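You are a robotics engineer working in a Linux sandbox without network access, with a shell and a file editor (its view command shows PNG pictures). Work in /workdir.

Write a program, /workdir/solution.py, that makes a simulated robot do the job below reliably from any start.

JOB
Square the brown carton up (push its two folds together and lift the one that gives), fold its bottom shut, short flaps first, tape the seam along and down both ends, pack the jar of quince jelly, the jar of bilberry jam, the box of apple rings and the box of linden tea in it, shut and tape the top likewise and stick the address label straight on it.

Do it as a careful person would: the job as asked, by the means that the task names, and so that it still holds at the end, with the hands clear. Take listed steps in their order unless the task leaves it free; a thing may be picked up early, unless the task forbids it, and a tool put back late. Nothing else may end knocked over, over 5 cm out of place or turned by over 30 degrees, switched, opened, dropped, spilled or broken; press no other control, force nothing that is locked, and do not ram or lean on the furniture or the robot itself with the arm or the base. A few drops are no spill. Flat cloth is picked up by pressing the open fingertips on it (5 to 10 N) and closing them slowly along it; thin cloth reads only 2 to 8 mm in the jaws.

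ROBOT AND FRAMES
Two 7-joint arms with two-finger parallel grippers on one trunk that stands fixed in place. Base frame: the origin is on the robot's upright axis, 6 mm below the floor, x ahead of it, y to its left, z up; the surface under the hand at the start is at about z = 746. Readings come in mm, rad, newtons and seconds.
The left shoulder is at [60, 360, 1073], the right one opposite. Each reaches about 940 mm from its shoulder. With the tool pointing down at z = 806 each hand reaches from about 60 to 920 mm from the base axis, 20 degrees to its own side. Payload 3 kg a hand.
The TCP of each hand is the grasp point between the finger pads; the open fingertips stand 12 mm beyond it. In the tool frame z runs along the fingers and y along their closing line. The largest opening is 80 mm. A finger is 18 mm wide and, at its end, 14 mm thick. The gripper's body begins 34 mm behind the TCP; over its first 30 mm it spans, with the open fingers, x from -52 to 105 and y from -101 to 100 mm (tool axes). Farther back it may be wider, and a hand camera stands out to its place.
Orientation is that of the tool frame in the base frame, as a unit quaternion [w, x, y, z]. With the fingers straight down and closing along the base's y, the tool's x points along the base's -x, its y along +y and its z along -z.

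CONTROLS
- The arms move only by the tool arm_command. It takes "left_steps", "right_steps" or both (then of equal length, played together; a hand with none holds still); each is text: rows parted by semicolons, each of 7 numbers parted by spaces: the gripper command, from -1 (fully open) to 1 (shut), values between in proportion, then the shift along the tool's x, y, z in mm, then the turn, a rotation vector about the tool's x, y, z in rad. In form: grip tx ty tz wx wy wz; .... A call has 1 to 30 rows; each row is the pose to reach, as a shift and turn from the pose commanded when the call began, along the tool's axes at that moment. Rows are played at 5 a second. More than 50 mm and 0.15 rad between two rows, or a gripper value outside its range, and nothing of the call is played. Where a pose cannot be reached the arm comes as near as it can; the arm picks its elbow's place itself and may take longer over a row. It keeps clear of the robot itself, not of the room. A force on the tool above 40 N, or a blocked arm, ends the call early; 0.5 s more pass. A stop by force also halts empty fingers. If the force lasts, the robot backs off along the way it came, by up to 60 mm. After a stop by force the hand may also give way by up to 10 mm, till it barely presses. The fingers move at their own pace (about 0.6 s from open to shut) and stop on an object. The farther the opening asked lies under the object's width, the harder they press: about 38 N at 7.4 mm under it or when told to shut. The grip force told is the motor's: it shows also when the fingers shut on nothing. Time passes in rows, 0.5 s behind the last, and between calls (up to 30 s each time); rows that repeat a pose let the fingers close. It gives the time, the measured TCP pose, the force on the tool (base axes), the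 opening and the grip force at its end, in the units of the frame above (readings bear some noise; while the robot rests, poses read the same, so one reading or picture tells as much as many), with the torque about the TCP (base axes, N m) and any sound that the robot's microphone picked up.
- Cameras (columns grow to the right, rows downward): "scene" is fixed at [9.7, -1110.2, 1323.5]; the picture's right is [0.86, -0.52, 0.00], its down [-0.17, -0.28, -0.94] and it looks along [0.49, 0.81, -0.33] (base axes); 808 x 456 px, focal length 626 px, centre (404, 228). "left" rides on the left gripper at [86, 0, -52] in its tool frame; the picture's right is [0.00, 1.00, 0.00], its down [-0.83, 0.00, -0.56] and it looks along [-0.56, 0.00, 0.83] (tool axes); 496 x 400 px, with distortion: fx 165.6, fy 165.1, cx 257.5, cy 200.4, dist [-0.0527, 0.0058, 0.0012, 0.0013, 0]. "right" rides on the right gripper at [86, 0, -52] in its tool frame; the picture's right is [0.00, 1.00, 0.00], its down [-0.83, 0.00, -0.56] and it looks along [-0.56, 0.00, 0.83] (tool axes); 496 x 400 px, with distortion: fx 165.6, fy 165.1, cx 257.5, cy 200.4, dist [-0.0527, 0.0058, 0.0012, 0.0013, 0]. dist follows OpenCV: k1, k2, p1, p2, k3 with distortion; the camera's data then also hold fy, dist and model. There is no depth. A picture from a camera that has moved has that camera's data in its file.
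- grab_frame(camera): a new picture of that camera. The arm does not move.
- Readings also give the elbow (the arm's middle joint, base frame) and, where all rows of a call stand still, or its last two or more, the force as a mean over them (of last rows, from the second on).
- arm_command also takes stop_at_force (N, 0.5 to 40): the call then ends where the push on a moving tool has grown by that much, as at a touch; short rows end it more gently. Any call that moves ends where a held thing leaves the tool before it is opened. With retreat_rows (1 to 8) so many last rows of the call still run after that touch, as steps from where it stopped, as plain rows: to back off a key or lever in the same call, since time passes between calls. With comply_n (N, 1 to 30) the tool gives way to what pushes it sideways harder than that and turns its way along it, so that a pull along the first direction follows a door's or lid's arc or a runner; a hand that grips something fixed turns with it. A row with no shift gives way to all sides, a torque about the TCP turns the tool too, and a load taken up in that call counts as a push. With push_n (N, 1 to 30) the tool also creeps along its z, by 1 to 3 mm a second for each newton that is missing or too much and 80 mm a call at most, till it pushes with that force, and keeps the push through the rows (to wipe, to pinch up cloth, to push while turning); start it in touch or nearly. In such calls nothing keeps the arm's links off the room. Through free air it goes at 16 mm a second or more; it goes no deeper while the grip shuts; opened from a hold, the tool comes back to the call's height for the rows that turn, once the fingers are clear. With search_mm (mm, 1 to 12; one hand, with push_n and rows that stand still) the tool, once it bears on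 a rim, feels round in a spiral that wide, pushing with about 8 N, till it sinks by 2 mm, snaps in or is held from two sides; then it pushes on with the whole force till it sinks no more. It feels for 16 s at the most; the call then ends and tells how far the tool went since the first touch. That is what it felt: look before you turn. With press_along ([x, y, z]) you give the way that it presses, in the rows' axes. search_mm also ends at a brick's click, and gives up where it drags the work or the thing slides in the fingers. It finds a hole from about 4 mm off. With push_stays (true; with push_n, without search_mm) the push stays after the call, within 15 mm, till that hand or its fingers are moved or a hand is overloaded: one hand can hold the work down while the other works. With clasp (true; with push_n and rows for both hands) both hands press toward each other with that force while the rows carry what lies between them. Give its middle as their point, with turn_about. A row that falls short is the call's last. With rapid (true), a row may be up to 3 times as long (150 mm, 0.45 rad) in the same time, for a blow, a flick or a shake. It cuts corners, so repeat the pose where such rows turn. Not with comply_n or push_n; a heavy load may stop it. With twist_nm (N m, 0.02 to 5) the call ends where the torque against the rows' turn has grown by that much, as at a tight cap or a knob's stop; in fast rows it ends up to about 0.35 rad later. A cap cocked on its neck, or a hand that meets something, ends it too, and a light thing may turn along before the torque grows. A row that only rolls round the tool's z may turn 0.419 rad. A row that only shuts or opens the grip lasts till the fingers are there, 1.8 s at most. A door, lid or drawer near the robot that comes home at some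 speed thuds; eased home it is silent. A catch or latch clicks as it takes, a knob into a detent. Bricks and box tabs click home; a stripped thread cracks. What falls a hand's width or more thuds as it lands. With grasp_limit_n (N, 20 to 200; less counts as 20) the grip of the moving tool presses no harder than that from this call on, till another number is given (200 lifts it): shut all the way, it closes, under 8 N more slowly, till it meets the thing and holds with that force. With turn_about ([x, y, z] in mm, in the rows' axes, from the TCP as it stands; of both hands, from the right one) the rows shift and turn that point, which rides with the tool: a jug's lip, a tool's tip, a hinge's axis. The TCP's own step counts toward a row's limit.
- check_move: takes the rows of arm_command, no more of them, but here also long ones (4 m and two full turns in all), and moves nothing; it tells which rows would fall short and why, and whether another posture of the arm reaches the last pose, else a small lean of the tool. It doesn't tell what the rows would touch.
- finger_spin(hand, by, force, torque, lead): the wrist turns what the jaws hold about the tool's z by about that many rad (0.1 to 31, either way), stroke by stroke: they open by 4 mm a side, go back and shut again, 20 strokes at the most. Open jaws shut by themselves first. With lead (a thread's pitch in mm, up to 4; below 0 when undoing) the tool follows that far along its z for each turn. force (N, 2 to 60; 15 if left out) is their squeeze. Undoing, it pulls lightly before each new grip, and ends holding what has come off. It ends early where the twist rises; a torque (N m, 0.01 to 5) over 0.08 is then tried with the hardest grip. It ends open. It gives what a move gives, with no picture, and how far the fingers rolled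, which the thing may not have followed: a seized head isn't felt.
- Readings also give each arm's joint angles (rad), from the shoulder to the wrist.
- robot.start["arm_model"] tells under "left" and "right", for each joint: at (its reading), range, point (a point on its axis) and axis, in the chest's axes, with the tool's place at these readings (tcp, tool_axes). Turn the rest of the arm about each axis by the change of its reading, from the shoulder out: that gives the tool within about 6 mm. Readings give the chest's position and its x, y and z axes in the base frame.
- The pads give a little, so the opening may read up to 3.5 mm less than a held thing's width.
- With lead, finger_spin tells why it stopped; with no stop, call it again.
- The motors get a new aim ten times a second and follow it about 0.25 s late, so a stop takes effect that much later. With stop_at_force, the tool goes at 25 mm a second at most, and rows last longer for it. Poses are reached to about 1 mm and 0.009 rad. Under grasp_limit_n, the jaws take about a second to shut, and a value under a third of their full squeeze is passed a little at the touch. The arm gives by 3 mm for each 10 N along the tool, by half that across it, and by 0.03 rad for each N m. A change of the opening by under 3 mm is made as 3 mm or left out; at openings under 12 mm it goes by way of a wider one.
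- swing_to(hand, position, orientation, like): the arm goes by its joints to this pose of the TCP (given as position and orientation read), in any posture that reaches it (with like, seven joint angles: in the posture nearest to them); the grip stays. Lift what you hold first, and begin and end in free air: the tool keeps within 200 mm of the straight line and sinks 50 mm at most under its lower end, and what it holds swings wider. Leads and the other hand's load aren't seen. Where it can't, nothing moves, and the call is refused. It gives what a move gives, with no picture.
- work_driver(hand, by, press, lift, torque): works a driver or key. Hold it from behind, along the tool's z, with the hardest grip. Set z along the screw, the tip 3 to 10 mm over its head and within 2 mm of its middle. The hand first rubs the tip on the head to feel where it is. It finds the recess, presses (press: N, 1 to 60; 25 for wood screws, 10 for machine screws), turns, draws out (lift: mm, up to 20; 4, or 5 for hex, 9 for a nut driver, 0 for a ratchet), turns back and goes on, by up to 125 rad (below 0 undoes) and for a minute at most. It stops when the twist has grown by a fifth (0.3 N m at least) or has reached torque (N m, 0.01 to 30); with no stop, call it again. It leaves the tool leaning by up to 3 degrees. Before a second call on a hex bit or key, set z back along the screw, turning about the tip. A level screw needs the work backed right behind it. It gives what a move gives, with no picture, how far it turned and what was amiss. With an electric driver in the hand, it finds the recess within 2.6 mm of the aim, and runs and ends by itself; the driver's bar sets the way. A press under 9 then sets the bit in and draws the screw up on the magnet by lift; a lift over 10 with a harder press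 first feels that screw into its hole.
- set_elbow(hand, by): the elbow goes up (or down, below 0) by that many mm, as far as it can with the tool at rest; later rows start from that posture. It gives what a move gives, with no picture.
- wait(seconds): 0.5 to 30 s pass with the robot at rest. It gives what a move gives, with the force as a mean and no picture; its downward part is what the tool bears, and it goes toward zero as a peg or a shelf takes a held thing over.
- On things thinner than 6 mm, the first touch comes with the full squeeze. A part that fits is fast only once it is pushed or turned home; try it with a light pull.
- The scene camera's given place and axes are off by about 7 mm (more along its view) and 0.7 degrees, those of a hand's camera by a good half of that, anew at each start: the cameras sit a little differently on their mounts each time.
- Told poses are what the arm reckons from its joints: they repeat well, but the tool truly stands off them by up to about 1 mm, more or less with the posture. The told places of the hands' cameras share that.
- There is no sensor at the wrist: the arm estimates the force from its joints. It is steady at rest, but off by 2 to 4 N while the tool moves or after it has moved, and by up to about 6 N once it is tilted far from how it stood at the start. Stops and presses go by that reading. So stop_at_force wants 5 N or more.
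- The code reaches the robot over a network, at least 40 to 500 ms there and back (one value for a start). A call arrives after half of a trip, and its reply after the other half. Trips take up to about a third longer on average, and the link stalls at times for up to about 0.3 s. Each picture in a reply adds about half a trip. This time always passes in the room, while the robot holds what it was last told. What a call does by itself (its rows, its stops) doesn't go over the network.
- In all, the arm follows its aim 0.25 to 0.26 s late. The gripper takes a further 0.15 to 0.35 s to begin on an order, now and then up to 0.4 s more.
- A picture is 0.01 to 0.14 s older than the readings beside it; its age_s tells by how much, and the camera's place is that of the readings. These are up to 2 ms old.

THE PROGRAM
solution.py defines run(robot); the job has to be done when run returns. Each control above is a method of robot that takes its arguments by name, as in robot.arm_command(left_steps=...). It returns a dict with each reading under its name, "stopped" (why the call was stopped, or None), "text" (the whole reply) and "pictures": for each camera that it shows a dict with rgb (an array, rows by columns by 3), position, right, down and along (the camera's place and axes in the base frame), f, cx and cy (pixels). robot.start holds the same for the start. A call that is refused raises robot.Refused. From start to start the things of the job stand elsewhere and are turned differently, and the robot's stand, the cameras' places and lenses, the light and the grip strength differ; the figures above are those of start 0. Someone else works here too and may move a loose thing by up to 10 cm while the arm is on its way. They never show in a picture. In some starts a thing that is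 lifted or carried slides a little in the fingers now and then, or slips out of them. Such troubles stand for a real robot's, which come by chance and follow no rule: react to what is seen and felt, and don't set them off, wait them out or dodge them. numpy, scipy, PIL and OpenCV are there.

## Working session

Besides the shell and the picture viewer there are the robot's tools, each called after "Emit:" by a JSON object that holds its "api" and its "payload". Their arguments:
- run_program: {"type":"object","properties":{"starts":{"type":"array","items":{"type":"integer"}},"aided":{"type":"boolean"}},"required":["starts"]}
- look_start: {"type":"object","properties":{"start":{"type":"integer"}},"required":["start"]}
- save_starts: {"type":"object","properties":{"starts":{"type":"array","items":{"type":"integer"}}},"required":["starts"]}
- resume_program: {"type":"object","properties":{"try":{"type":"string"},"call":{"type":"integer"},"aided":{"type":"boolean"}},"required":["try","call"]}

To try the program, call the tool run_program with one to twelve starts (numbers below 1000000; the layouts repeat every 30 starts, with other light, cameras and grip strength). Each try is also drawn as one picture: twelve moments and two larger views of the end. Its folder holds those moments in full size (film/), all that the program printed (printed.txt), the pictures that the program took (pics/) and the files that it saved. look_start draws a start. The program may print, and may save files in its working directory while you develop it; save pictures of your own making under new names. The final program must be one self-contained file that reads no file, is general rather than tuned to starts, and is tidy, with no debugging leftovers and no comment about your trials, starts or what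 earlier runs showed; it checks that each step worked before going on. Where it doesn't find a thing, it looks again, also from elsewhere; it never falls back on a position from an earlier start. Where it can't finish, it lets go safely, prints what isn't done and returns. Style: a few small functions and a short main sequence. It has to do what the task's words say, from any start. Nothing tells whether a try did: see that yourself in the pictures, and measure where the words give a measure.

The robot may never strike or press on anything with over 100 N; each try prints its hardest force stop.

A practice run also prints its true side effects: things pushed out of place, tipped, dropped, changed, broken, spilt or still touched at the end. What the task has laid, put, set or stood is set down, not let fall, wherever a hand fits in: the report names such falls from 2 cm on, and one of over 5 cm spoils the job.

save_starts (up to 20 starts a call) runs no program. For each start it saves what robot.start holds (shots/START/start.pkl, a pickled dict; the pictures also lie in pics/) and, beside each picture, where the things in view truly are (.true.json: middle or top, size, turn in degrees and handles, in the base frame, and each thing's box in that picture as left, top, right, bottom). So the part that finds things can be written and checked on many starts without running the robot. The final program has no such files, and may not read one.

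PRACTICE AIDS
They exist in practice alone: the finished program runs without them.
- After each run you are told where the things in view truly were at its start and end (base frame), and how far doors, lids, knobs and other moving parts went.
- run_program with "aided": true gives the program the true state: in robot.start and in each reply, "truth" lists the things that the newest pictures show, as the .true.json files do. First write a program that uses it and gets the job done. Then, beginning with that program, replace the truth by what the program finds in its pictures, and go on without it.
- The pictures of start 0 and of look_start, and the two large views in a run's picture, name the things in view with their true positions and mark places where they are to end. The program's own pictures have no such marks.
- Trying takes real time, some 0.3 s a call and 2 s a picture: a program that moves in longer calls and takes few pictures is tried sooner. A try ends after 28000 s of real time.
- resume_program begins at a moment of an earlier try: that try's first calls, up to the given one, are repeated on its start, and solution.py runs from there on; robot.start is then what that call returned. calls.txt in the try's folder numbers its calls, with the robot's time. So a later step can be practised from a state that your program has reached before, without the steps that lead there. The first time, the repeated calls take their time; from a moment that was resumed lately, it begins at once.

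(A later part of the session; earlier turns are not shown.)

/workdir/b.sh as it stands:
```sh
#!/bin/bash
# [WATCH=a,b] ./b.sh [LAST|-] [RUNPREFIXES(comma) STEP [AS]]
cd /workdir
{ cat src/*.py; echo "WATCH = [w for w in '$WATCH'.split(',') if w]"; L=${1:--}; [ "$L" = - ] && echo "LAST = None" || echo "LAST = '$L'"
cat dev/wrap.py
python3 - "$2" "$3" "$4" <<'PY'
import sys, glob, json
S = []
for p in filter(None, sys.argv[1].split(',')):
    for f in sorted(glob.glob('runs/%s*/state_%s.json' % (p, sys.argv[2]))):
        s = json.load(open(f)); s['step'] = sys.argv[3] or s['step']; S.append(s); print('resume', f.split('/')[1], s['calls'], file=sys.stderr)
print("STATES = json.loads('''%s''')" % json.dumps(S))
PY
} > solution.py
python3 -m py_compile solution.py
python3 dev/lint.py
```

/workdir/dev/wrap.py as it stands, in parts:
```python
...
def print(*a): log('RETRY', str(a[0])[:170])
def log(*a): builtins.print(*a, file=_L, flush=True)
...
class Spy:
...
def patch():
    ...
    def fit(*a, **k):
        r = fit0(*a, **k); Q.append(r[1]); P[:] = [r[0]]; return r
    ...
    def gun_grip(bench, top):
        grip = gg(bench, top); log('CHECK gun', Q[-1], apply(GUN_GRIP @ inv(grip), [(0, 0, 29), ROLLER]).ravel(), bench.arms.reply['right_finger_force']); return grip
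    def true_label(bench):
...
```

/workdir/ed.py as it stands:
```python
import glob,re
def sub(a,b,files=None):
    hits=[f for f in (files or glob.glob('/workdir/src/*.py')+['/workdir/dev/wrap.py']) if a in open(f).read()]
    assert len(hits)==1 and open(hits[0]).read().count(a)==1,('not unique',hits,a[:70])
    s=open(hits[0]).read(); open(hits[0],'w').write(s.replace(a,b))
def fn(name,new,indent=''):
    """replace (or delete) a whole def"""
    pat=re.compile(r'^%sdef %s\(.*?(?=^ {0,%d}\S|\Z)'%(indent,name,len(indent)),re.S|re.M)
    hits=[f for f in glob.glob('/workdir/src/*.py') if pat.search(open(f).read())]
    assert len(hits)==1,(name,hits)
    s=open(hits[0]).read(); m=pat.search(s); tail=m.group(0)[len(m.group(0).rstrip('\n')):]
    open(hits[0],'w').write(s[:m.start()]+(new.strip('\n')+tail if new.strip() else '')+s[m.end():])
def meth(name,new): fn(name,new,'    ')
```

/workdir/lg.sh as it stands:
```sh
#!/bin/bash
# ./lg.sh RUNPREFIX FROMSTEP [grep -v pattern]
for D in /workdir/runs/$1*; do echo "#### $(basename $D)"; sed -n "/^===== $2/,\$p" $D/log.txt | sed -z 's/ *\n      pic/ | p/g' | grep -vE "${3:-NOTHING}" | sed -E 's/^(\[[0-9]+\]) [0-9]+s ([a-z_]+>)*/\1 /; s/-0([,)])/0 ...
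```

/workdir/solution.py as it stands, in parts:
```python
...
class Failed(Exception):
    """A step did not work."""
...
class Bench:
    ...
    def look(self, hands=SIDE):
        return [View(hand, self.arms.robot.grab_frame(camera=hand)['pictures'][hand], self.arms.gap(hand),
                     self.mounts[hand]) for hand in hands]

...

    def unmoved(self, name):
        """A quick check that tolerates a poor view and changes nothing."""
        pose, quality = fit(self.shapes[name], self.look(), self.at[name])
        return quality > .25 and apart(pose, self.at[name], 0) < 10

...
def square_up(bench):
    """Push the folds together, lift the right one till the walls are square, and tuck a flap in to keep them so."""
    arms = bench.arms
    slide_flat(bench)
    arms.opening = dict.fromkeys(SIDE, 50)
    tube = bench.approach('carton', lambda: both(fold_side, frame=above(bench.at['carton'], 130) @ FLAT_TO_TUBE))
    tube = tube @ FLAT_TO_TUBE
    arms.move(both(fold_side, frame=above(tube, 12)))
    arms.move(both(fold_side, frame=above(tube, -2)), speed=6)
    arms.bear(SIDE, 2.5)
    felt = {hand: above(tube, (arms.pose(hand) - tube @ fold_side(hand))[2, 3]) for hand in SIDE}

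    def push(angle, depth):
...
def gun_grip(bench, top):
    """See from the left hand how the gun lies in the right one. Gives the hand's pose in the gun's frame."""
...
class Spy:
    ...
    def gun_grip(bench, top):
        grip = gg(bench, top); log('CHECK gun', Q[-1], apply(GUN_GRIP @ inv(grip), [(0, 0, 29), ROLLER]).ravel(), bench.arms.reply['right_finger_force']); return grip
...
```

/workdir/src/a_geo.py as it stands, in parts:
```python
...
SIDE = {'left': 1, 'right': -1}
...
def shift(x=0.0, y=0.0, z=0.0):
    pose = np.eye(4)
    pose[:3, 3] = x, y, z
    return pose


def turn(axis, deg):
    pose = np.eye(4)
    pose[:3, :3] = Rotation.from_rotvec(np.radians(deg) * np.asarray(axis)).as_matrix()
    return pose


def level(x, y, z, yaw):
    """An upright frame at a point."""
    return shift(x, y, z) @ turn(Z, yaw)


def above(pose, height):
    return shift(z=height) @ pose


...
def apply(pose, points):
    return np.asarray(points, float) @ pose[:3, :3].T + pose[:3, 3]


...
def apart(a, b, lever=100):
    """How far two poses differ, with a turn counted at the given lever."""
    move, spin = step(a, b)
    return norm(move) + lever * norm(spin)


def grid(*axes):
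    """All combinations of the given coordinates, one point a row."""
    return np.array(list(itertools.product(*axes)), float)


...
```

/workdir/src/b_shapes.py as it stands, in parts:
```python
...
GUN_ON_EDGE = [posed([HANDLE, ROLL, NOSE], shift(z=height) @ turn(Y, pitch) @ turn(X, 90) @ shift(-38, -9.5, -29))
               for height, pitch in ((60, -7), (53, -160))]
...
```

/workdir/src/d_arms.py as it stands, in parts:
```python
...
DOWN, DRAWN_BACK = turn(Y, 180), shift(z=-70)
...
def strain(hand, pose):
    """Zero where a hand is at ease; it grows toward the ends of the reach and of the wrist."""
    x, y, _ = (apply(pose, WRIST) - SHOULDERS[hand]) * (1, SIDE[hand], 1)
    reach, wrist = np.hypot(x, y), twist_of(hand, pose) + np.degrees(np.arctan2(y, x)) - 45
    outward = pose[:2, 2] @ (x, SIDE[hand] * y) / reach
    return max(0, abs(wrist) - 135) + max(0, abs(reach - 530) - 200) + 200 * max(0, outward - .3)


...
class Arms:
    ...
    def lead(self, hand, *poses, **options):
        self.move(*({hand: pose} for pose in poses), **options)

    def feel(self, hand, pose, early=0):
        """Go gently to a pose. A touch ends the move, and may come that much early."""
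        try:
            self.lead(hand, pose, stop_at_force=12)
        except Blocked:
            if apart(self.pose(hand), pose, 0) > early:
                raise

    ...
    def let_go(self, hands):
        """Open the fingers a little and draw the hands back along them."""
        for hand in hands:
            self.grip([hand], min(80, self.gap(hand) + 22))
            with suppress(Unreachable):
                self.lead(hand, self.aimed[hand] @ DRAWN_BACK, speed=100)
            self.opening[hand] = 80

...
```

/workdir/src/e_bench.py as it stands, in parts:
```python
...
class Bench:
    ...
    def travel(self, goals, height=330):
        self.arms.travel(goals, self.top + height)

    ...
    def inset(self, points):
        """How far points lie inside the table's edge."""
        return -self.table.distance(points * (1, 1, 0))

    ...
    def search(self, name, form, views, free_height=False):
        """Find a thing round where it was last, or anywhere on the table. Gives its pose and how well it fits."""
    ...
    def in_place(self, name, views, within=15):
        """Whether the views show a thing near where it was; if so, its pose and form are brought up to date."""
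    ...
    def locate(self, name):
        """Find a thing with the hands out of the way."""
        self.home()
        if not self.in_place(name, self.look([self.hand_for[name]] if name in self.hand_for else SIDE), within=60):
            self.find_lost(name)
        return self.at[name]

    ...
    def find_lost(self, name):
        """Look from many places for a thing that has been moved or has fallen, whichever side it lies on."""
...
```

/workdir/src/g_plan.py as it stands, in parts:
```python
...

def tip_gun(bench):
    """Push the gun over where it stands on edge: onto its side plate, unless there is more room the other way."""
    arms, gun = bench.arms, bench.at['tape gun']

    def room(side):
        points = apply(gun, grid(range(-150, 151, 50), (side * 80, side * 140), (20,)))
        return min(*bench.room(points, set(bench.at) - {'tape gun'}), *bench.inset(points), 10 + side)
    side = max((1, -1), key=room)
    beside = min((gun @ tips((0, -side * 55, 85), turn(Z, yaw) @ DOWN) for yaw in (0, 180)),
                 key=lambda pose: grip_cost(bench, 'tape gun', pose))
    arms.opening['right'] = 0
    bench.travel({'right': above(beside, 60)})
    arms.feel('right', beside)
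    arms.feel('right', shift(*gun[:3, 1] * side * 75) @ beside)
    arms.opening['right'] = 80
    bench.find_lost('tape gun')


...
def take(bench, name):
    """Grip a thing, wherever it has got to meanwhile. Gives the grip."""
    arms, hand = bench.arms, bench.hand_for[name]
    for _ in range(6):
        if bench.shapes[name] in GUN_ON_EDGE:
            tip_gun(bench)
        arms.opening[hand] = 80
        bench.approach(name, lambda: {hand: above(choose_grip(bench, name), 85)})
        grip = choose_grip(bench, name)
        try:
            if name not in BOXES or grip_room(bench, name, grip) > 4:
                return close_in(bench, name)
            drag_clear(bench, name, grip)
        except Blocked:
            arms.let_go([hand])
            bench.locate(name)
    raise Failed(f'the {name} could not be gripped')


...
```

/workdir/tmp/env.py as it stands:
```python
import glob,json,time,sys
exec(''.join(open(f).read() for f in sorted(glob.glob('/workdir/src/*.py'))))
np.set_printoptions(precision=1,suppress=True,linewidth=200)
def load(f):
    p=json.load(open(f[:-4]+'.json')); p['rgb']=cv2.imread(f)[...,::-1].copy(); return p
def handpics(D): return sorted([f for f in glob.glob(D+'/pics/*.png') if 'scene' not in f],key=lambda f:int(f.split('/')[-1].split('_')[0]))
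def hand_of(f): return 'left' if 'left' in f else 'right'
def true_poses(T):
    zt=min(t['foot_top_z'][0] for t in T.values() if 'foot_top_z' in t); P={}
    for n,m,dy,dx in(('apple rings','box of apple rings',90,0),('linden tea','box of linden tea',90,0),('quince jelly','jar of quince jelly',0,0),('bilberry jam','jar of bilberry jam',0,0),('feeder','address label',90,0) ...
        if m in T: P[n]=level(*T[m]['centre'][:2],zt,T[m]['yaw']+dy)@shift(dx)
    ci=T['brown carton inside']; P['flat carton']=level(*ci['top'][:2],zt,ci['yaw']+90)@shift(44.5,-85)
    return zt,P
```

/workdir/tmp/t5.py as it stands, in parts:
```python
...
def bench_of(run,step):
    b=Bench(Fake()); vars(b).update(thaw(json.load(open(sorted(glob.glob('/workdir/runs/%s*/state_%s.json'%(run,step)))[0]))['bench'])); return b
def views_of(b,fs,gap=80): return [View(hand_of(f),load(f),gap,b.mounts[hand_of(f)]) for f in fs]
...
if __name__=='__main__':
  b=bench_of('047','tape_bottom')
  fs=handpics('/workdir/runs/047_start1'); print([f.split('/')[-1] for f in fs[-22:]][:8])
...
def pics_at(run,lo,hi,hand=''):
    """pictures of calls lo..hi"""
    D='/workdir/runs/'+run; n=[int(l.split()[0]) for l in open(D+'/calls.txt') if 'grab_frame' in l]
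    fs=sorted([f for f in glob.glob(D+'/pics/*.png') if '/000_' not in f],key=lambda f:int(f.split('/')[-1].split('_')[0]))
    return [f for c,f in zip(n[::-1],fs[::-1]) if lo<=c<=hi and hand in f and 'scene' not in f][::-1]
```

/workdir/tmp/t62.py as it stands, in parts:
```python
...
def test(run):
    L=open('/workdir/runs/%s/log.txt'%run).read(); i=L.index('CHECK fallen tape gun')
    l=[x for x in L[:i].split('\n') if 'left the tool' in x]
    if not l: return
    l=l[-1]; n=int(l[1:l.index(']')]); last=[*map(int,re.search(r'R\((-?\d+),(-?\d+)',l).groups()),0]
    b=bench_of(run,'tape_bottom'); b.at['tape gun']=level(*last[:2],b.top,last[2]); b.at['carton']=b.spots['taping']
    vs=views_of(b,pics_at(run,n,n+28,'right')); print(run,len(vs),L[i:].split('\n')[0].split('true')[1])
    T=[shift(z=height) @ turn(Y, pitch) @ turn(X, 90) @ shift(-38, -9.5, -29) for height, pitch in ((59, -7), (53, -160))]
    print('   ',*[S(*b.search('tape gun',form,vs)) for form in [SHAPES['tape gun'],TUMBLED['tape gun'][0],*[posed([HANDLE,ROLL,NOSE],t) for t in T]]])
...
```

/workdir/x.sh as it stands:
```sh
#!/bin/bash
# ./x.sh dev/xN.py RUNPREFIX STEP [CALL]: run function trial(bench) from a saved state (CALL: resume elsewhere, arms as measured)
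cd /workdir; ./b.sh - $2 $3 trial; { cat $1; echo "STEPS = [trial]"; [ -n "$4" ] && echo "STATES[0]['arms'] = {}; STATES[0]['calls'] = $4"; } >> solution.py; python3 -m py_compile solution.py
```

Emit:
{"api": "resume_program", "payload": {"try": "094_start99", "call": 547, "aided": true}}

```text
start 99: the program ran to its end; ended at 2602 s after 979 calls; force stops 0; side effects: none; picture: runs/097_start99/film.png
truly, at the start (base frame, mm): brown carton middle [529.0, 36.0, 736.0], turned -102.0 degrees; jar of quince jelly middle [477.0, 304.0, 766.0], turned -99.0 degrees; brown carton inside top [485.0, 45.0, 823.0], turned -102.0 degrees; jar of bilberry jam middle [577.0, -345.0, 766.0], turned 135.0 degrees; box of apple rings middle [382.0, -324.0, 755.0], turned -116.0 degrees; box of linden tea middle [406.0, 286.0, 753.0], turned 172.0 degrees; address label middle [713.0, 178.0, 810.0], turned -92.0 degrees; brown carton back top flap middle [586.0, -150.0, 746.0], turned to 0.0 degrees (shut 90.0, open 0.0); brown carton right top flap middle [575.0, -183.0, 739.0], turned to -0.0 degrees (shut 90.0, open 0.0); leaflet middle [834.0, -161.0, 867.0], turned -110.0 degrees; brown carton back wall middle [494.0, -131.0, 746.0], turned to 178.0 degrees (shut 90.0, open 0.0); brown carton right wall middle [487.0, -165.0, 739.0], turned to 2.0 degrees (shut 90.0, open 0.0); brown carton front top flap middle [621.0, 16.0, 736.0], turned to 0.0 degrees (shut 90.0, open 0.0); brown carton left top flap middle [624.0, 52.0, 743.0], turned to 0.0 degrees (shut 90.0, open 0.0); brown carton back bottom flap middle [402.0, -112.0, 746.0], turned to 0.0 degrees (shut 90.0, open 0.0); label feeder middle [739.0, 177.0, 772.0], turned -92.0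 degrees
truly, at the end (base frame, mm): brown carton middle [496.0, 157.0, 787.0], turned 7.0 degrees; address label middle [713.0, 178.0, 810.0], turned -92.0 degrees; brown carton front top flap middle [501.0, 114.0, 838.0], turned to 90.0 degrees (shut 90.0, open 0.0); blue tape gun middle [559.0, -232.0, 780.0], turned 8.0 degrees; brown carton left top flap middle [431.0, 63.0, 834.0], turned to 89.7 degrees (shut 90.0, open 0.0); brown carton right top flap middle [588.0, 79.0, 834.0], turned to 89.7 degrees (shut 90.0, open 0.0); brown carton back top flap middle [518.0, 28.0, 838.0], turned to 90.0 degrees (shut 90.0, open 0.0); brown carton left wall middle [389.0, 56.0, 787.0], turned to 87.7 degrees (shut 90.0, open 0.0); brown carton back wall middle [524.0, -15.0, 787.0], turned to 92.3 degrees (shut 90.0, open 0.0); label feeder middle [739.0, 177.0, 772.0], turned -92.0 degrees
truly, parts that move: brown carton back top flap turns from 90 (shut) to 0 (open) degrees: 0 at the start, 0 to 90 on the way, 90 at the end; brown carton right top flap turns from 90 (shut) to 0 (open) degrees: -0 at the start, -0 to 89.7 on the way, 89.7 at the end; brown carton back wall turns from 90 (shut) to 0 (open) degrees: 178 at the start, 92.3 to 178 on the way, 92.3 at the end; brown carton right wall turns from 90 (shut) to 0 (open) degrees: 2 at the start, 2 to 87.7 on the way, 87.7 at the end; brown carton front top flap turns from 90 (shut) to 0 (open) degrees: 0 at the start, 0 to 90 on the way, 90 at the end; brown carton left top flap turns from 90 (shut) to 0 (open) degrees: 0 at the start, 0 to 89.7 on the way, 89.7 at the end; brown carton back bottom flap turns from 90 (shut) to 0 (open) degrees: 0 at the start, 0 to 90 on the way, 90 at the end; brown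 carton left wall turns from 90 (shut) to 0 (open) degrees: 87.7 at the start, 87.7 to 87.7 on the way, 87.7 at the end
FAILED trial
```

```bash
cd /workdir && W=220 ./lg.sh 097_start99 trial | head -60
```

```text
#### 097_start99
===== trial call 547 t 1111.4
 [551] see tape gun True (.79,.79) (523.7,-510.8,10.0) true (526,-508,764,9,0)
[552] travel:1000 R(501,-533,843) g80 
 [553] see tape gun True (.47,.48) (527.4,-509.0,9.4) true (526,-508,764,9,0)
[554] travel:979 R(489,-533,803) g42 
[555] feel:502 R(488,-532,758) g42 
[556] grip:985 R(489,-533,758) g30 
[557] close_in:986 R(504,-530,758) g30 
[558] grip:987 R(504,-530,758) g22 
[559] trial:1711 R(505,-531,958) g22 
[560] trial:1715 R(456,-246,959) g22 
[561] travel:1716 L(532,-250,1093) g80 
[562] feel:502 L(532,-250,1033) g80 
[563] grip:1718 L(532,-249,1033) g51 
[564] grip:514 R(456,-246,959) g44 
[565] let_go:516 R(438,-313,956) g44 
[566] trial:1720 R(438,-464,957) g80 
[569] trial:1722 L(532,-251,863) g50 
[570] feel:502 L(532,-250,837) e(0,0,7) F(1,0,6) g50 
[571] grip:514 L(532,-250,836) e(0,0,6) F(0,-1,0) g72 
[572] let_go:516 L(543,-248,899) g72 
CHECK fallen tape gun (0.12,0.17,0.61,0.29) (310,50,113) (517.6,-254.6,-0.3) true ['(482,-253,780,0,90)']
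[601] travel:967 R(517,-310,890) g0 
[602] feel:502 R(518,-310,830) g0 
[603] feel:502 R(518,-235,830) g0 
CHECK fallen tape gun (0.20,0.16,0.61,0.29) (310,50,113) (510.3,-185.9,19.6) true ['(476,-197,780,20,90)']
[630] travel:1000 R(456,-187,844) g80 
 [631] see tape gun True (.34,.36) (507.3,-182.8,21.7) true (476,-197,780,20,90)
[632] travel:979 R(439,-192,803) g42 
[633] feel:502 R(440,-192,783) g42 ## stopped in row 2 (right hand): the force on the tool changed by as much as was asked; the commanded pose now lies on the row's line, as far along as the tool got
 q [[0.133, -0.391, 0.035, 2.501, 0.014, 1.03, 0.155], [0.501, 0.337, -0.159, 2.742, -0.363, -0.166, 0.347]]
[634] grip:514 R(439,-192,784) g64 
[635] let_go:516 R(425,-197,852) g64 
 [639] see tape gun True (.70,.70) (510.9,-185.5,20.6) true (477,-196,780,20,90)
[640] travel:967 R(492,-134,890) g0 
[641] feel:502 R(492,-134,830) g0 
[642] feel:502 R(518,-204,830) g0 
CHECK fallen tape gun (0.18,0.17,0.60,0.26) (310,50,113) (526.3,-250.8,0.9) true ['(491,-250,780,1,90)']
[669] travel:1000 R(476,-235,844) g80 
 [670] see tape gun True (.31,.32) (527.4,-245.8,3.2) true (491,-250,780,1,90)
[671] travel:979 R(460,-233,804) g42 
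[672] feel:502 R(461,-232,786) g42 ## stopped in row 2 (right hand): the force on the tool changed by as much as was asked; the commanded pose now lies on the row's line, as far along as the tool got
 q [[0.141, -0.393, 0.026, 2.503, 0.009, 1.026, 0.157], [0.45, 0.349, -0.298, 2.648, -0.953, -0.091, 1.086]]
[673] grip:514 R(460,-233,786) g64 
[674] let_go:516 R(445,-234,853) g64 
 [678] see tape gun True (.74,.74) (527.4,-249.3,2.2) true (493,-249,780,1,90)
[679] travel:967 R(530,-304,890) g0 
[680] feel:502 R(530,-304,830) g0 
[681] feel:502 R(527,-229,830) g0 
CHECK fallen tape gun (0.16,0.17,0.60,0.29) (310,50,113) (519.5,-182.8,20.6) true ['(486,-194,780,21,90)']
[708] travel:1000 R(466,-185,844) g79 
 [709] see tape gun True (.31,.32) (515.9,-178.7,22.8) true (486,-194,780,21,90)
[710] travel:979 R(448,-189,804) g42 
[711] feel:502 R(448,-189,784) g42 ## stopped in row 2 (right hand): the force on the tool changed by as much as was asked; the commanded pose now lies on the row's line, as far along as the tool got
 q [[0.134, -0.391, 0.031, 2.503, 0.016, 1.028, 0.157], [0.452, 0.34, -0.099, 2.717, -0.295, -0.136, 0.264]]
[712] grip:514 R(448,-189,783) g64 
[713] let_go:516 R(434,-195,852) g64 
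 [717] see tape gun True (.71,.71) (520.0,-182.2,21.4) true (487,-194,780,21,90)
[718] travel:967 R(500,-131,890) g0 
```

```bash
cd /workdir && python3 - <<'E'
from ed import *
fn('tip_gun', '''def tip_gun(bench):
    """Lay the gun over by its roll where it stands on edge: onto its side plate, if there is room."""
    arms, gun = bench.arms, bench.at['tape gun']

    def room(side):
        points = apply(gun, grid(range(-150, 151, 50), (side * 80, side * 160), (20,)))
        return min(*bench.room(points, set(bench.at) - {'tape gun'}), *bench.inset(points) + 80, 10 + side)
    side = max((1, -1), key=room)
    foot = gun @ shift(y=side * 28)
    grip = min((gun @ level(0, 0, 97, yaw) @ DOWN for yaw in (0, 180)), key=lambda pose: strain('right', pose))
    bench.travel({'right': above(grip, 60)})
    arms.feel('right', grip)
    arms.grip(['right'], 0)
    arms.lead('right', *(foot @ turn(X, -side * angle) @ inv(foot) @ grip for angle in (17, 34, 50)), spin=20)
    arms.let_go(['right'])
    bench.find_lost('tape gun')
''')
sub("""        if bench.shapes[name] in GUN_ON_EDGE:
            tip_gun(bench)
        arms.opening[hand] = 80
""", """        arms.opening[hand] = 80
        if bench.shapes[name] in GUN_ON_EDGE:
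            tip_gun(bench)
            continue
""")
E
grep -n -A22 'def tip_gun' src/g_plan.py | tail -8
cat > dev/x28.py <<'E'
def attempt(bench, act): act(bench); return True
def trial(bench):
    bench.arms.opening = dict.fromkeys(SIDE, 80)
    bench.at['carton'] = level(509, 71, bench.top, 97)
    bench.at['tape gun'] = level(517, -254, bench.top, 0)
    bench.shapes['tape gun'] = GUN_ON_EDGE[0]
    bench.locate('tape gun')
    tip_gun(bench)
E
./x.sh dev/x28.py 094_start99 tape_top 574; sed -n '1,3p' runs/097_start99/calls.txt; grep -E '^57[0-7] ' runs/097_start99/calls.txt
```

```text
161-    bench.find_lost('tape gun')
162-
163-
164-def close_in(bench, name):
165-    """Come down round a thing and shut the fingers; the gun's handle is slid along till its roll bears on them."""
166-    arms, hand, width = bench.arms, bench.hand_for[name], width_of(bench, name)
167-    back = shift(*bench.at[name][:3, 0] * (0 if name in GOODS else -16))
168-    arms.opening[hand] = width + 20
1 0.1 s grab_frame
2 0.3 s grab_frame
3 2.1 s arm_command
570 1163.5 s arm_command
571 1166.5 s arm_command
572 1168.1 s arm_command
573 1172.8 s arm_command
574 1173.6 s swing_to
575 1176.5 s arm_command
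576 1177.3 s swing_to
577 1178.1 s swing_toresume 094_start99 487
```

Emit:
{"api": "resume_program", "payload": {"try": "097_start99", "call": 574, "aided": true}}

```text
start 99: the program ran to its end; ended at 1229 s after 39 calls; force stops 0; side effects: none; picture: runs/098_start99/film.png
truly, at the start (base frame, mm): brown carton middle [529.0, 36.0, 736.0], turned -102.0 degrees; jar of quince jelly middle [477.0, 304.0, 766.0], turned -99.0 degrees; brown carton inside top [485.0, 45.0, 823.0], turned -102.0 degrees; jar of bilberry jam middle [577.0, -345.0, 766.0], turned 135.0 degrees; box of apple rings middle [382.0, -324.0, 755.0], turned -116.0 degrees; box of linden tea middle [406.0, 286.0, 753.0], turned 172.0 degrees; address label middle [713.0, 178.0, 810.0], turned -92.0 degrees; brown carton back top flap middle [586.0, -150.0, 746.0], turned to 0.0 degrees (shut 90.0, open 0.0); brown carton right top flap middle [575.0, -183.0, 739.0], turned to -0.0 degrees (shut 90.0, open 0.0); leaflet middle [834.0, -161.0, 867.0], turned -110.0 degrees; brown carton back wall middle [494.0, -131.0, 746.0], turned to 178.0 degrees (shut 90.0, open 0.0); brown carton right wall middle [487.0, -165.0, 739.0], turned to 2.0 degrees (shut 90.0, open 0.0); brown carton front top flap middle [621.0, 16.0, 736.0], turned to 0.0 degrees (shut 90.0, open 0.0); brown carton left top flap middle [624.0, 52.0, 743.0], turned to 0.0 degrees (shut 90.0, open 0.0); brown carton back bottom flap middle [402.0, -112.0, 746.0], turned to 0.0 degrees (shut 90.0, open 0.0); label feeder middle [739.0, 177.0, 772.0], turned -92.0 degrees
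truly, at the end (base frame, mm): brown carton middle [492.0, 191.0, 787.0], turned 8.0 degrees; address label middle [713.0, 178.0, 810.0], turned -92.0 degrees; brown carton front top flap middle [498.0, 148.0, 838.0], turned to 90.0 degrees (shut 90.0, open 0.0); brown carton left top flap middle [428.0, 96.0, 834.0], turned to 89.7 degrees (shut 90.0, open 0.0); brown carton right top flap middle [585.0, 114.0, 834.0], turned to 89.7 degrees (shut 90.0, open 0.0); blue tape gun middle [481.0, -192.0, 764.0], turned 4.0 degrees; brown carton back top flap middle [516.0, 62.0, 838.0], turned to 90.0 degrees (shut 90.0, open 0.0); brown carton left wall middle [386.0, 89.0, 787.0], turned to 87.7 degrees (shut 90.0, open 0.0); brown carton back wall middle [521.0, 20.0, 787.0], turned to 92.3 degrees (shut 90.0, open 0.0); label feeder middle [739.0, 177.0, 772.0], turned -92.0 degrees
truly, parts that move: brown carton back top flap turns from 90 (shut) to 0 (open) degrees: 0 at the start, 0 to 90 on the way, 90 at the end; brown carton right top flap turns from 90 (shut) to 0 (open) degrees: -0 at the start, -0 to 89.7 on the way, 89.7 at the end; brown carton back wall turns from 90 (shut) to 0 (open) degrees: 178 at the start, 92.3 to 178 on the way, 92.3 at the end; brown carton right wall turns from 90 (shut) to 0 (open) degrees: 2 at the start, 2 to 87.7 on the way, 87.7 at the end; brown carton front top flap turns from 90 (shut) to 0 (open) degrees: 0 at the start, 0 to 90 on the way, 90 at the end; brown carton left top flap turns from 90 (shut) to 0 (open) degrees: 0 at the start, 0 to 89.7 on the way, 89.7 at the end; brown carton back bottom flap turns from 90 (shut) to 0 (open) degrees: 0 at the start, 0 to 0 on the way, 0 at the end; brown carton left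 wall turns from 90 (shut) to 0 (open) degrees: 87.7 at the start, 87.7 to 87.7 on the way, 87.7 at the end
```

```bash
cd /workdir && W=220 ./lg.sh 098_start99 trial | head -30; cat src/a_geo.py | head -40
```

```text
#### 098_start99
===== trial call 574 t 1173.6
 [578] see tape gun True (.71,.71) (517.2,-253.8,0.7) true (482,-253,780,0,90)
[579] travel:966 R(517,-254,890) g80 
[580] feel:502 R(517,-254,830) g80 
[581] grip:968 R(517,-254,830) g50 
[582] tip_gun:969 R(516,-170,817) e(0,0,0) F(2,1,-6) g50 
[583] grip:514 R(516,-170,817) g72 
[584] let_go:516 R(516,-116,862) g72 
CHECK fallen tape gun (0.72,0.18,0.24,0.13) (306,125,51) (479.0,-192.9,4.5) true ['(481,-192,764,4,0)']
===== end call 610 t 1224.2
END S T w=88 c(506.5,105.5,787.0) yaw-82
"""Erect a flat carton, tape its bottom, pack it, tape its top and label it.

Lengths are in mm, angles in degrees, and poses are 4 x 4 matrices in the base frame.
"""
import itertools
from contextlib import suppress

import cv2
import numpy as np
from numpy.linalg import inv, norm
from scipy.optimize import least_squares
from scipy.spatial import ConvexHull, KDTree
from scipy.spatial.transform import Rotation

# ------------------------------------------------------------------ geometry

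X, Y, Z = np.eye(3)
SIDE = {'left': 1, 'right': -1}


def sin(deg):
    return np.sin(np.radians(deg))


def cos(deg):
    return np.cos(np.radians(deg))


def wrap(deg, period=360):
    return (deg + period / 2) % period - period / 2


def shift(x=0.0, y=0.0, z=0.0):
    pose = np.eye(4)
    pose[:3, 3] = x, y, z
    return pose


def turn(axis, deg):
    pose = np.eye(4)
```

```bash
cd /workdir && python3 - <<'E'
from ed import *
sub("(side * 80, side * 160), (20,)))", "side * np.arange(80, 241, 40), (20,)))")
sub("*bench.inset(points) + 80, 10 + side)", "*bench.inset(points) + 150, 10 + side)")
E
cd tmp; cat > t64.py <<'E'
from t5 import *
for D in sorted(glob.glob('/workdir/runs/094*')):
    run=D.split('/')[-1]; L=open(D+'/log.txt').read().split('\n'); o=[]
    for k,i in enumerate(i for i,l in enumerate(L) if l.startswith('CHECK gun')):
        n=int(L[i-1][1:L[i-1].index(']')])+1
        c=[l for l in L[:i] if 'in_place carton' in l][-1]; x,y,w=eval(re.findall(r'\(-?[\d.]+,-?[\d.]+,-?[\d.]+\)',c)[0])
        b=bench_of(run,'tape_top' if k else 'tape_bottom'); P=level(x,y,b.top,w)
        vs=views_of(b,pics_at(run,n,n))
        for d in ((0,0),(0,15),(20,0),(0,40),(50,0)):
            Q=shift(*d)@P; p,q=fit(b.shapes['carton'],vs,Q); o.append('%.2f/%.0f'%(q,apart(p,Q,0)))
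        o.append('|')
    print(run,*o)
E
python3 t64.py
```

```text
094_start100 0.70/0 0.77/15 0.59/9 0.14/2 0.56/20 | 0.76/6 0.76/19 0.59/5 0.14/8 0.57/13 |
094_start101 0.74/1 0.74/14 0.65/7 0.12/6 0.57/16 | 0.69/4 0.66/17 0.54/7 0.22/20 0.58/17 |
094_start57 0.78/3 0.78/13 0.78/18 0.12/4 0.59/7 | 0.75/5 0.69/18 0.51/6 0.14/9 0.56/12 |
094_start74 0.74/3 0.74/14 0.61/18 0.19/8 0.57/13 | 0.70/7 0.73/18 0.53/4 0.23/20 0.54/14 |
094_start88 0.77/5 0.77/14 0.61/7 0.16/10 0.57/15 | 0.77/5 0.71/18 0.59/6 0.14/13 0.52/7 |
094_start89 0.81/2 0.81/14 0.81/18 0.12/0 0.54/11 | 0.60/6 0.69/18 0.56/6 0.14/8 0.51/9 |
094_start94 0.68/3 0.74/15 0.58/6 0.16/14 0.54/17 | 0.60/4 0.63/17 0.49/5 0.24/22 0.47/13 |
094_start95 0.73/1 0.73/15 0.61/3 0.13/9 0.46/7 | 0.57/5 0.57/18 0.50/6 0.27/24 0.46/13 |
094_start96 0.74/1 0.74/14 0.73/20 0.07/3 0.57/9 | 0.67/5 0.67/18 0.51/7 0.23/22 0.46/13 |
094_start97 0.71/3 0.74/16 0.64/7 0.13/11 0.57/14 | 0.57/5 0.69/16 0.50/25 0.11/13 0.49/8 |
094_start98 0.74/1 0.71/14 0.63/13 0.13/6 0.59/8 | 0.60/5 0.54/18 0.54/5 0.22/19 0.49/6 |
094_start99 0.74/2 0.74/15 0.66/4 0.13/9 0.59/8 | 0.74/4 0.78/15 0.64/8 0.22/21 0.59/7 |
```

```bash
cd /workdir; grep -h 'in_place carton False' runs/0[7-9]*/log.txt | grep -v flat | cut -c1-170 | head; grep -h 'in_place carton False' runs/0[89]*/log.txt | grep flat | cut -c1-170 | head -5; cd tmp; cat > t64.py <<'E'
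from t5 import *
for D in sorted(glob.glob('/workdir/runs/09[14]*')):
    run=D.split('/')[-1]; L=open(D+'/log.txt').read().split('\n'); o=[]
    for k,i in enumerate([i for i,l in enumerate(L) if l.startswith('CHECK gun')][:2]):
        cs=[l for l in L[:i] if 'in_place carton' in l]; c=cs[-1]; x,y,w=eval(re.findall(r'\(-?[\d.]+,-?[\d.]+,-?[\d.]+\)',c)[0])
        n=int(re.search(r'\[(\d+)\]',cs[-2]).group(1))
        b=bench_of(run,'tape_top' if k else 'tape_bottom'); P=level(x,y,b.top,w)
        vs=views_of(b,pics_at(run,n-1,n,'left'))
        for d in ((0,0),(0,25),(25,0)):
            Q=shift(*d)@P; p,q=fit(b.shapes['carton'],vs,Q); b.at['carton']=Q; o.append('%.2f/%.0f %s'%(q,apart(p,Q,0),b.in_place('carton',vs,20)))
        o.append('|')
    print(run,*o)
E
python3 t64.py
```

```text
091_start57 0.80/6 True 0.75/27 False 0.80/20 True | 0.70/4 True 0.76/28 False 0.70/23 False |
091_start59 0.80/5 True 0.80/26 False 0.86/20 True | 0.68/0 True 0.66/24 False 0.69/25 False |
091_start74 0.85/4 True 0.85/27 False 0.86/22 False | 0.78/3 True 0.78/28 False 0.72/24 False |
091_start77 0.85/1 True 0.85/25 False 0.85/26 False | 0.61/3 True 0.61/28 False 0.34/18 False |
091_start86 0.65/0 True 0.65/25 False 0.66/25 False | 0.55/2 True 0.56/27 False 0.56/25 False |
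091_start87 0.86/6 True 0.84/28 False 0.86/20 True | 0.74/1 True 0.75/24 False 0.72/25 False |
091_start88 0.82/1 True 0.81/26 False 0.81/25 False | 0.60/2 True 0.57/27 False 0.61/25 False |
091_start89 0.69/5 True 0.69/27 False 0.70/20 False | 0.53/4 True 0.53/29 False 0.53/24 False |
091_start90 0.62/4 True 0.63/28 False 0.63/22 False | 0.54/6 True 0.55/29 False 0.54/21 False |
091_start91 0.86/4 True 0.88/28 False 0.88/23 False | 0.81/2 True 0.81/27 False 0.81/25 False |
091_start92 0.59/1 True 0.59/25 False 0.61/25 False | 0.80/2 True 0.80/26 False 0.79/25 False |
091_start93 0.86/3 True 0.88/28 False 0.88/25 False | 0.82/1 True 0.78/25 False 0.82/24 False |
094_start100 0.55/6 True 0.55/28 False 0.57/20 True | 0.53/5 True 0.53/30 False 0.53/25 False |
094_start101 0.60/6 True 0.62/25 False 0.61/19 True | 0.51/2 True 0.45/25 False 0.41/21 False |
094_start57 0.74/6 True 0.79/27 False 0.76/20 True | 0.62/3 True 0.65/27 False 0.57/24 False |
094_start74 0.82/3 True 0.78/26 False 0.84/22 False | 0.75/3 True 0.75/28 False 0.68/25 False |
094_start88 0.81/1 True 0.81/26 False 0.82/25 False | 0.61/3 True 0.60/28 False 0.64/24 False |
094_start89 0.68/6 True 0.68/28 False 0.70/20 True | 0.54/4 True 0.56/29 False 0.56/25 False |
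094_start94 0.64/2 True 0.63/26 False 0.43/16 False | 0.48/5 True 0.43/27 False 0.51/20 True |
094_start95 0.59/5 True 0.56/27 False 0.56/20 False | 0.46/2 True 0.47/26 False 0.53/23 False |
094_start96 0.77/3 True 0.72/26 False 0.75/22 False | 0.62/3 True 0.64/28 False 0.64/23 False |
094_start97 0.66/3 True 0.65/27 False 0.66/23 False | 0.56/4 True 0.54/28 False 0.55/23 False |
094_start98 0.84/5 True 0.82/27 False 0.84/21 False | 0.54/3 True 0.49/28 False 0.40/4 False |
094_start99 0.67/1 True 0.67/25 False 0.67/24 False | 0.69/1 True 0.66/25 False 0.71/26 False |
```

```bash
cd /workdir && python3 - <<'E'
from ed import *
sub("def unmoved(self, name):", "def unmoved(self, name, hands=SIDE):")
sub("""fit(self.shapes[name], self.look(), self.at[name])
        return quality > .25 and apart(pose, self.at[name], 0) < 10""", """fit(self.shapes[name], self.look(hands), self.at[name])
        return quality > .25 and apart(pose, self.at[name], 0) < 13""")
sub("""    arms = bench.arms
    grip = gun_grip(bench, top)
""", """    if not bench.unmoved('carton', ['left']):
        raise Failed('the carton has been moved')
    arms, grip = bench.arms, gun_grip(bench, top)
""")
E
cat src/*.py > solution.py; python3 dev/lint.py; python3 -m py_compile solution.py; cp -r src src_c12
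```

```text
(no output)
```

Emit:
{"api": "run_program", "payload": {"starts": [102,103,105,106,107,108,109,110,111,112,113,114]}}

```text
start 102: the program ran to its end; ended at 1263 s after 628 calls; force stops 0; side effects: none; picture: runs/099_start102/film.png
truly, at the start (base frame, mm): brown carton middle [484.0, 17.0, 738.0], turned -80.0 degrees; jar of quince jelly middle [456.0, 239.0, 767.0], turned -153.0 degrees; brown carton inside top [440.0, 9.0, 825.0], turned -80.0 degrees; jar of bilberry jam middle [343.0, -158.0, 767.0], turned 171.0 degrees; box of apple rings middle [577.0, -316.0, 756.0], turned 58.0 degrees; box of linden tea middle [507.0, 331.0, 754.0], turned -79.0 degrees; address label middle [676.0, 232.0, 812.0], turned -80.0 degrees; brown carton back top flap middle [605.0, -135.0, 748.0], turned to 0.0 degrees (shut 90.0, open 0.0); brown carton back wall middle [513.0, -151.0, 748.0], turned to 178.0 degrees (shut 90.0, open 0.0); brown carton right top flap middle [607.0, -170.0, 741.0], turned to -0.0 degrees (shut 90.0, open 0.0); brown carton right wall middle [519.0, -186.0, 741.0], turned to 2.0 degrees (shut 90.0, open 0.0); brown carton back bottom flap middle [420.0, -167.0, 748.0], turned to 0.0 degrees (shut 90.0, open 0.0); brown carton right bottom flap middle [430.0, -201.0, 741.0], turned to -0.0 degrees (shut 90.0, open 0.0); brown carton front top flap middle [576.0, 33.0, 738.0], turned to 0.0 degrees (shut 90.0, open 0.0); brown carton left top flap middle [566.0, 67.0, 745.0], turned to 0.0 degrees (shut 90.0, open 0.0); brown carton left wall middle [478.0, 51.0, 745.0], turned to 2.0 degrees (shut 90.0, open 0.0)
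truly, at the end (base frame, mm): brown carton middle [490.0, 90.0, 789.0], turned -1.0 degrees; address label middle [489.0, 45.0, 842.0], turned -91.0 degrees; brown carton front top flap middle [489.0, 47.0, 840.0], turned to 89.5 degrees (shut 90.0, open 0.0); brown carton back top flap middle [495.0, -40.0, 840.0], turned to 89.4 degrees (shut 90.0, open 0.0); brown carton back wall middle [495.0, -84.0, 790.0], turned to 92.3 degrees (shut 90.0, open 0.0); brown carton left top flap middle [414.0, 6.0, 836.0], turned to 89.7 degrees (shut 90.0, open 0.0); blue tape gun middle [480.0, -520.0, 765.0], turned 5.0 degrees; label feeder middle [702.0, 237.0, 774.0], turned -80.0 degrees; brown carton right top flap middle [571.0, 1.0, 836.0], turned to 89.7 degrees (shut 90.0, open 0.0); brown carton left wall middle [370.0, 4.0, 789.0], turned to 87.7 degrees (shut 90.0, open 0.0); brown carton back bottom flap middle [495.0, -41.0, 739.0], turned to 89.7 degrees (shut 90.0, open 0.0); brown carton right wall middle [614.0, 2.0, 789.0], turned to 87.7 degrees (shut 90.0, open 0.0); leaflet middle [839.0, -259.0, 869.0], turned -81.0 degrees
truly, parts that move: brown carton back top flap turns from 90 (shut) to 0 (open) degrees: 0 at the start, -0.1 to 90.3 on the way, 89.4 at the end; brown carton back wall turns from 90 (shut) to 0 (open) degrees: 178 at the start, 85.7 to 178 on the way, 92.3 at the end; brown carton right top flap turns from 90 (shut) to 0 (open) degrees: -0 at the start, -0 to 93.6 on the way, 89.7 at the end; brown carton right wall turns from 90 (shut) to 0 (open) degrees: 2 at the start, 2 to 94.3 on the way, 87.7 at the end; brown carton back bottom flap turns from 90 (shut) to 0 (open) degrees: 0 at the start, -1.5 to 90.3 on the way, 89.7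 at the end; brown carton right bottom flap turns from 90 (shut) to 0 (open) degrees: -0 at the start, -0 to 93.2 on the way, 89.7 at the end; brown carton front top flap turns from 90 (shut) to 0 (open) degrees: 0 at the start, 0 to 90.3 on the way, 89.5 at the end; brown carton left top flap turns from 90 (shut) to 0 (open) degrees: 0 at the start, 0 to 91.4 on the way, 89.7 at the end
The carton is packed, taped and labelled.

start 103: the program ran to its end; ended at 1225 s after 599 calls; force stops 0; side effects: none; picture: runs/099_start103/film.png
truly, at the start (base frame, mm): jar of quince jelly middle [479.0, 197.0, 768.0], turned -160.0 degrees; brown carton inside top [564.0, -68.0, 825.0], turned -110.0 degrees; jar of bilberry jam middle [368.0, -206.0, 768.0], turned 82.0 degrees; box of apple rings middle [437.0, -399.0, 757.0], turned 92.0 degrees; box of linden tea middle [599.0, 168.0, 755.0], turned 153.0 degrees; address label middle [742.0, 166.0, 812.0], turned -72.0 degrees; brown carton left bottom flap middle [534.0, -19.0, 746.0], turned to 0.0 degrees (shut 90.0, open 0.0); brown carton back wall middle [547.0, -243.0, 748.0], turned to 178.0 degrees (shut 90.0, open 0.0); label feeder middle [767.0, 174.0, 774.0], turned -72.0 degrees; brown carton left wall middle [618.0, -50.0, 746.0], turned to 2.0 degrees (shut 90.0, open 0.0); brown carton back top flap middle [635.0, -275.0, 748.0], turned to 0.0 degrees (shut 90.0, open 0.0); brown carton front bottom flap middle [518.0, -51.0, 739.0], turned to 0.0 degrees (shut 90.0, open 0.0); brown carton back bottom flap middle [459.0, -210.0, 748.0], turned to 0.0 degrees (shut 90.0, open 0.0); leaflet middle [840.0, -210.0, 870.0], turned -112.0 degrees; brown carton left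 top flap middle [703.0, -81.0, 746.0], turned to 0.0 degrees (shut 90.0, open 0.0); brown carton front top flap middle [694.0, -116.0, 739.0], turned to 0.0 degrees (shut 90.0, open 0.0)
truly, at the end (base frame, mm): brown carton middle [508.0, 89.0, 789.0], turned 0.0 degrees; address label middle [510.0, 44.0, 842.0], turned -90.0 degrees; brown carton front top flap middle [509.0, 45.0, 840.0], turned to 90.0 degrees (shut 90.0, open 0.0); brown carton back top flap middle [516.0, -42.0, 840.0], turned to 89.9 degrees (shut 90.0, open 0.0); brown carton back wall middle [516.0, -85.0, 789.0], turned to 92.3 degrees (shut 90.0, open 0.0); brown carton left top flap middle [434.0, 3.0, 836.0], turned to 89.7 degrees (shut 90.0, open 0.0); brown carton right top flap middle [591.0, 1.0, 836.0], turned to 89.7 degrees (shut 90.0, open 0.0); brown carton left wall middle [390.0, 1.0, 789.0], turned to 87.7 degrees (shut 90.0, open 0.0); blue tape gun middle [556.0, -574.0, 766.0], turned 6.0 degrees; brown carton right wall middle [634.0, 3.0, 789.0], turned to 87.7 degrees (shut 90.0, open 0.0); label feeder middle [767.0, 174.0, 774.0], turned -72.0 degrees; leaflet middle [840.0, -210.0, 870.0], turned -112.0 degrees
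truly, parts that move: brown carton left bottom flap turns from 90 (shut) to 0 (open) degrees: 0 at the start, 0 to 90 on the way, 89.7 at the end; brown carton back wall turns from 90 (shut) to 0 (open) degrees: 178 at the start, 85.1 to 178 on the way, 92.3 at the end; brown carton left wall turns from 90 (shut) to 0 (open) degrees: 2 at the start, 2 to 94.9 on the way, 87.7 at the end; brown carton back top flap turns from 90 (shut) to 0 (open) degrees: 0 at the start, 0 to 90.3 on the way, 89.9 at the end; brown carton front bottom flap turns from 90 (shut) to 0 (open) degrees: 0 at the start, -2 to 90.3 on the way, 90 at the end; brown carton back bottom flap turns from 90 (shut) to 0 (open) degrees: 0 at the start, -1.5 to 90.3 on the way, 90 at the end; brown carton left top flap turns from 90 (shut) to 0 (open) degrees: 0 at the start, -0.1 to 91.1 on the way, 89.7 at the end; brown carton front top flap turns from 90 (shut) to 0 (open) degrees: 0 at the start, 0 to 90.3 on the way, 90 at the end
The carton is packed, taped and labelled.

start 105: the program ran to its end; ended at 165 s after 87 calls; force stops 0; side effects: parcel quince was dropped, not set down; jar of quince jelly was let fall 14 cm into its place; picture: runs/099_start105/film.png
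truly, at the start (base frame, mm): brown carton middle [612.0, 16.0, 749.0], turned -91.0 degrees; jar of quince jelly middle [807.0, 4.0, 778.0], turned 26.0 degrees; brown carton inside top [567.0, 17.0, 836.0], turned -91.0 degrees; jar of bilberry jam middle [778.0, -318.0, 778.0], turned 4.0 degrees; box of apple rings middle [537.0, -330.0, 767.0], turned 19.0 degrees; box of linden tea middle [574.0, 313.0, 765.0], turned 155.0 degrees; address label middle [746.0, 316.0, 823.0], turned -105.0 degrees; brown carton right bottom flap middle [518.0, -187.0, 752.0], turned to -0.0 degrees (shut 90.0, open 0.0); brown carton back bottom flap middle [515.0, -152.0, 759.0], turned to 0.0 degrees (shut 90.0, open 0.0); brown carton right wall middle [608.0, -189.0, 752.0], turned to 2.0 degrees (shut 90.0, open 0.0); brown carton back wall middle [608.0, -154.0, 759.0], turned to 178.0 degrees (shut 90.0, open 0.0); brown carton right top flap middle [698.0, -191.0, 752.0], turned to -0.0 degrees (shut 90.0, open 0.0); brown carton back top flap middle [702.0, -156.0, 759.0], turned to 0.0 degrees (shut 90.0, open 0.0); label feeder middle [771.0, 309.0, 785.0], turned -105.0 degrees; brown carton front bottom flap middle [518.0, 18.0, 749.0], turned to 0.0 degrees (shut 90.0, open 0.0); blue tape gun middle [673.0, -475.0, 776.0], turned 16.0 degrees
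truly, at the end (base frame, mm): jar of quince jelly middle [834.0, -119.0, 778.0], turned -7.0 degrees; brown carton inside top [567.0, 17.0, 836.0], turned -91.0 degrees; jar of bilberry jam middle [778.0, -318.0, 778.0], turned 4.0 degrees; box of apple rings middle [537.0, -330.0, 767.0], turned 19.0 degrees; box of linden tea middle [574.0, 313.0, 765.0], turned 155.0 degrees; address label middle [746.0, 316.0, 823.0], turned -105.0 degrees; brown carton right bottom flap middle [518.0, -187.0, 752.0], turned to -0.0 degrees (shut 90.0, open 0.0); brown carton back bottom flap middle [515.0, -152.0, 759.0], turned to 0.0 degrees (shut 90.0, open 0.0); brown carton right wall middle [608.0, -189.0, 752.0], turned to 2.0 degrees (shut 90.0, open 0.0); brown carton back wall middle [608.0, -154.0, 759.0], turned to 178.0 degrees (shut 90.0, open 0.0); brown carton left bottom flap middle [523.0, 53.0, 756.0], turned to 0.0 degrees (shut 90.0, open 0.0); brown carton right top flap middle [698.0, -191.0, 752.0], turned to -0.0 degrees (shut 90.0, open 0.0); blue tape gun middle [673.0, -475.0, 776.0], turned 16.0 degrees; brown carton back top flap middle [702.0, -156.0, 759.0], turned to 0.0 degrees (shut 90.0, open 0.0); label feeder middle [771.0, 309.0, 785.0], turned -105.0 degrees; brown carton left wall middle [613.0, 51.0, 756.0], turned to 2.0 degrees (shut 90.0, open 0.0)
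truly, parts that move: brown carton right bottom flap turns from 90 (shut) to 0 (open) degrees: -0 at the start, -0 to -0 on the way, -0 at the end; brown carton back bottom flap turns from 90 (shut) to 0 (open) degrees: 0 at the start, 0 to 0 on the way, 0 at the end; brown carton right wall turns from 90 (shut) to 0 (open) degrees: 2 at the start, 2 to 2 on the way, 2 at the end; brown carton back wall turns from 90 (shut) to 0 (open) degrees: 178 at the start, 178 to 178 on the way, 178 at the end; brown carton right top flap turns from 90 (shut) to 0 (open) degrees: -0 at the start, -0 to -0 on the way, -0 at the end; brown carton back top flap turns from 90 (shut) to 0 (open) degrees: 0 at the start, 0 to 0 on the way, 0 at the end; brown carton front bottom flap turns from 90 (shut) to 0 (open) degrees: 0 at the start, 0 to 0 on the way, 0 at the end; brown carton left wall turns from 90 (shut) to 0 (open) degrees: 2 at the start, 2 to 2 on the way, 2 at the end
make_room: a pose was out of reach
make_room: a pose was out of reach
make_room: a pose was out of reach
Not done: make room, square up, stand up, fold bottom, tape bottom, turn over, pack, fold top, tape top, stick label, press label

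start 106: the program ran to its end; ended at 1516 s after 614 calls; force stops 0; side effects: none; picture: runs/099_start106/film.png
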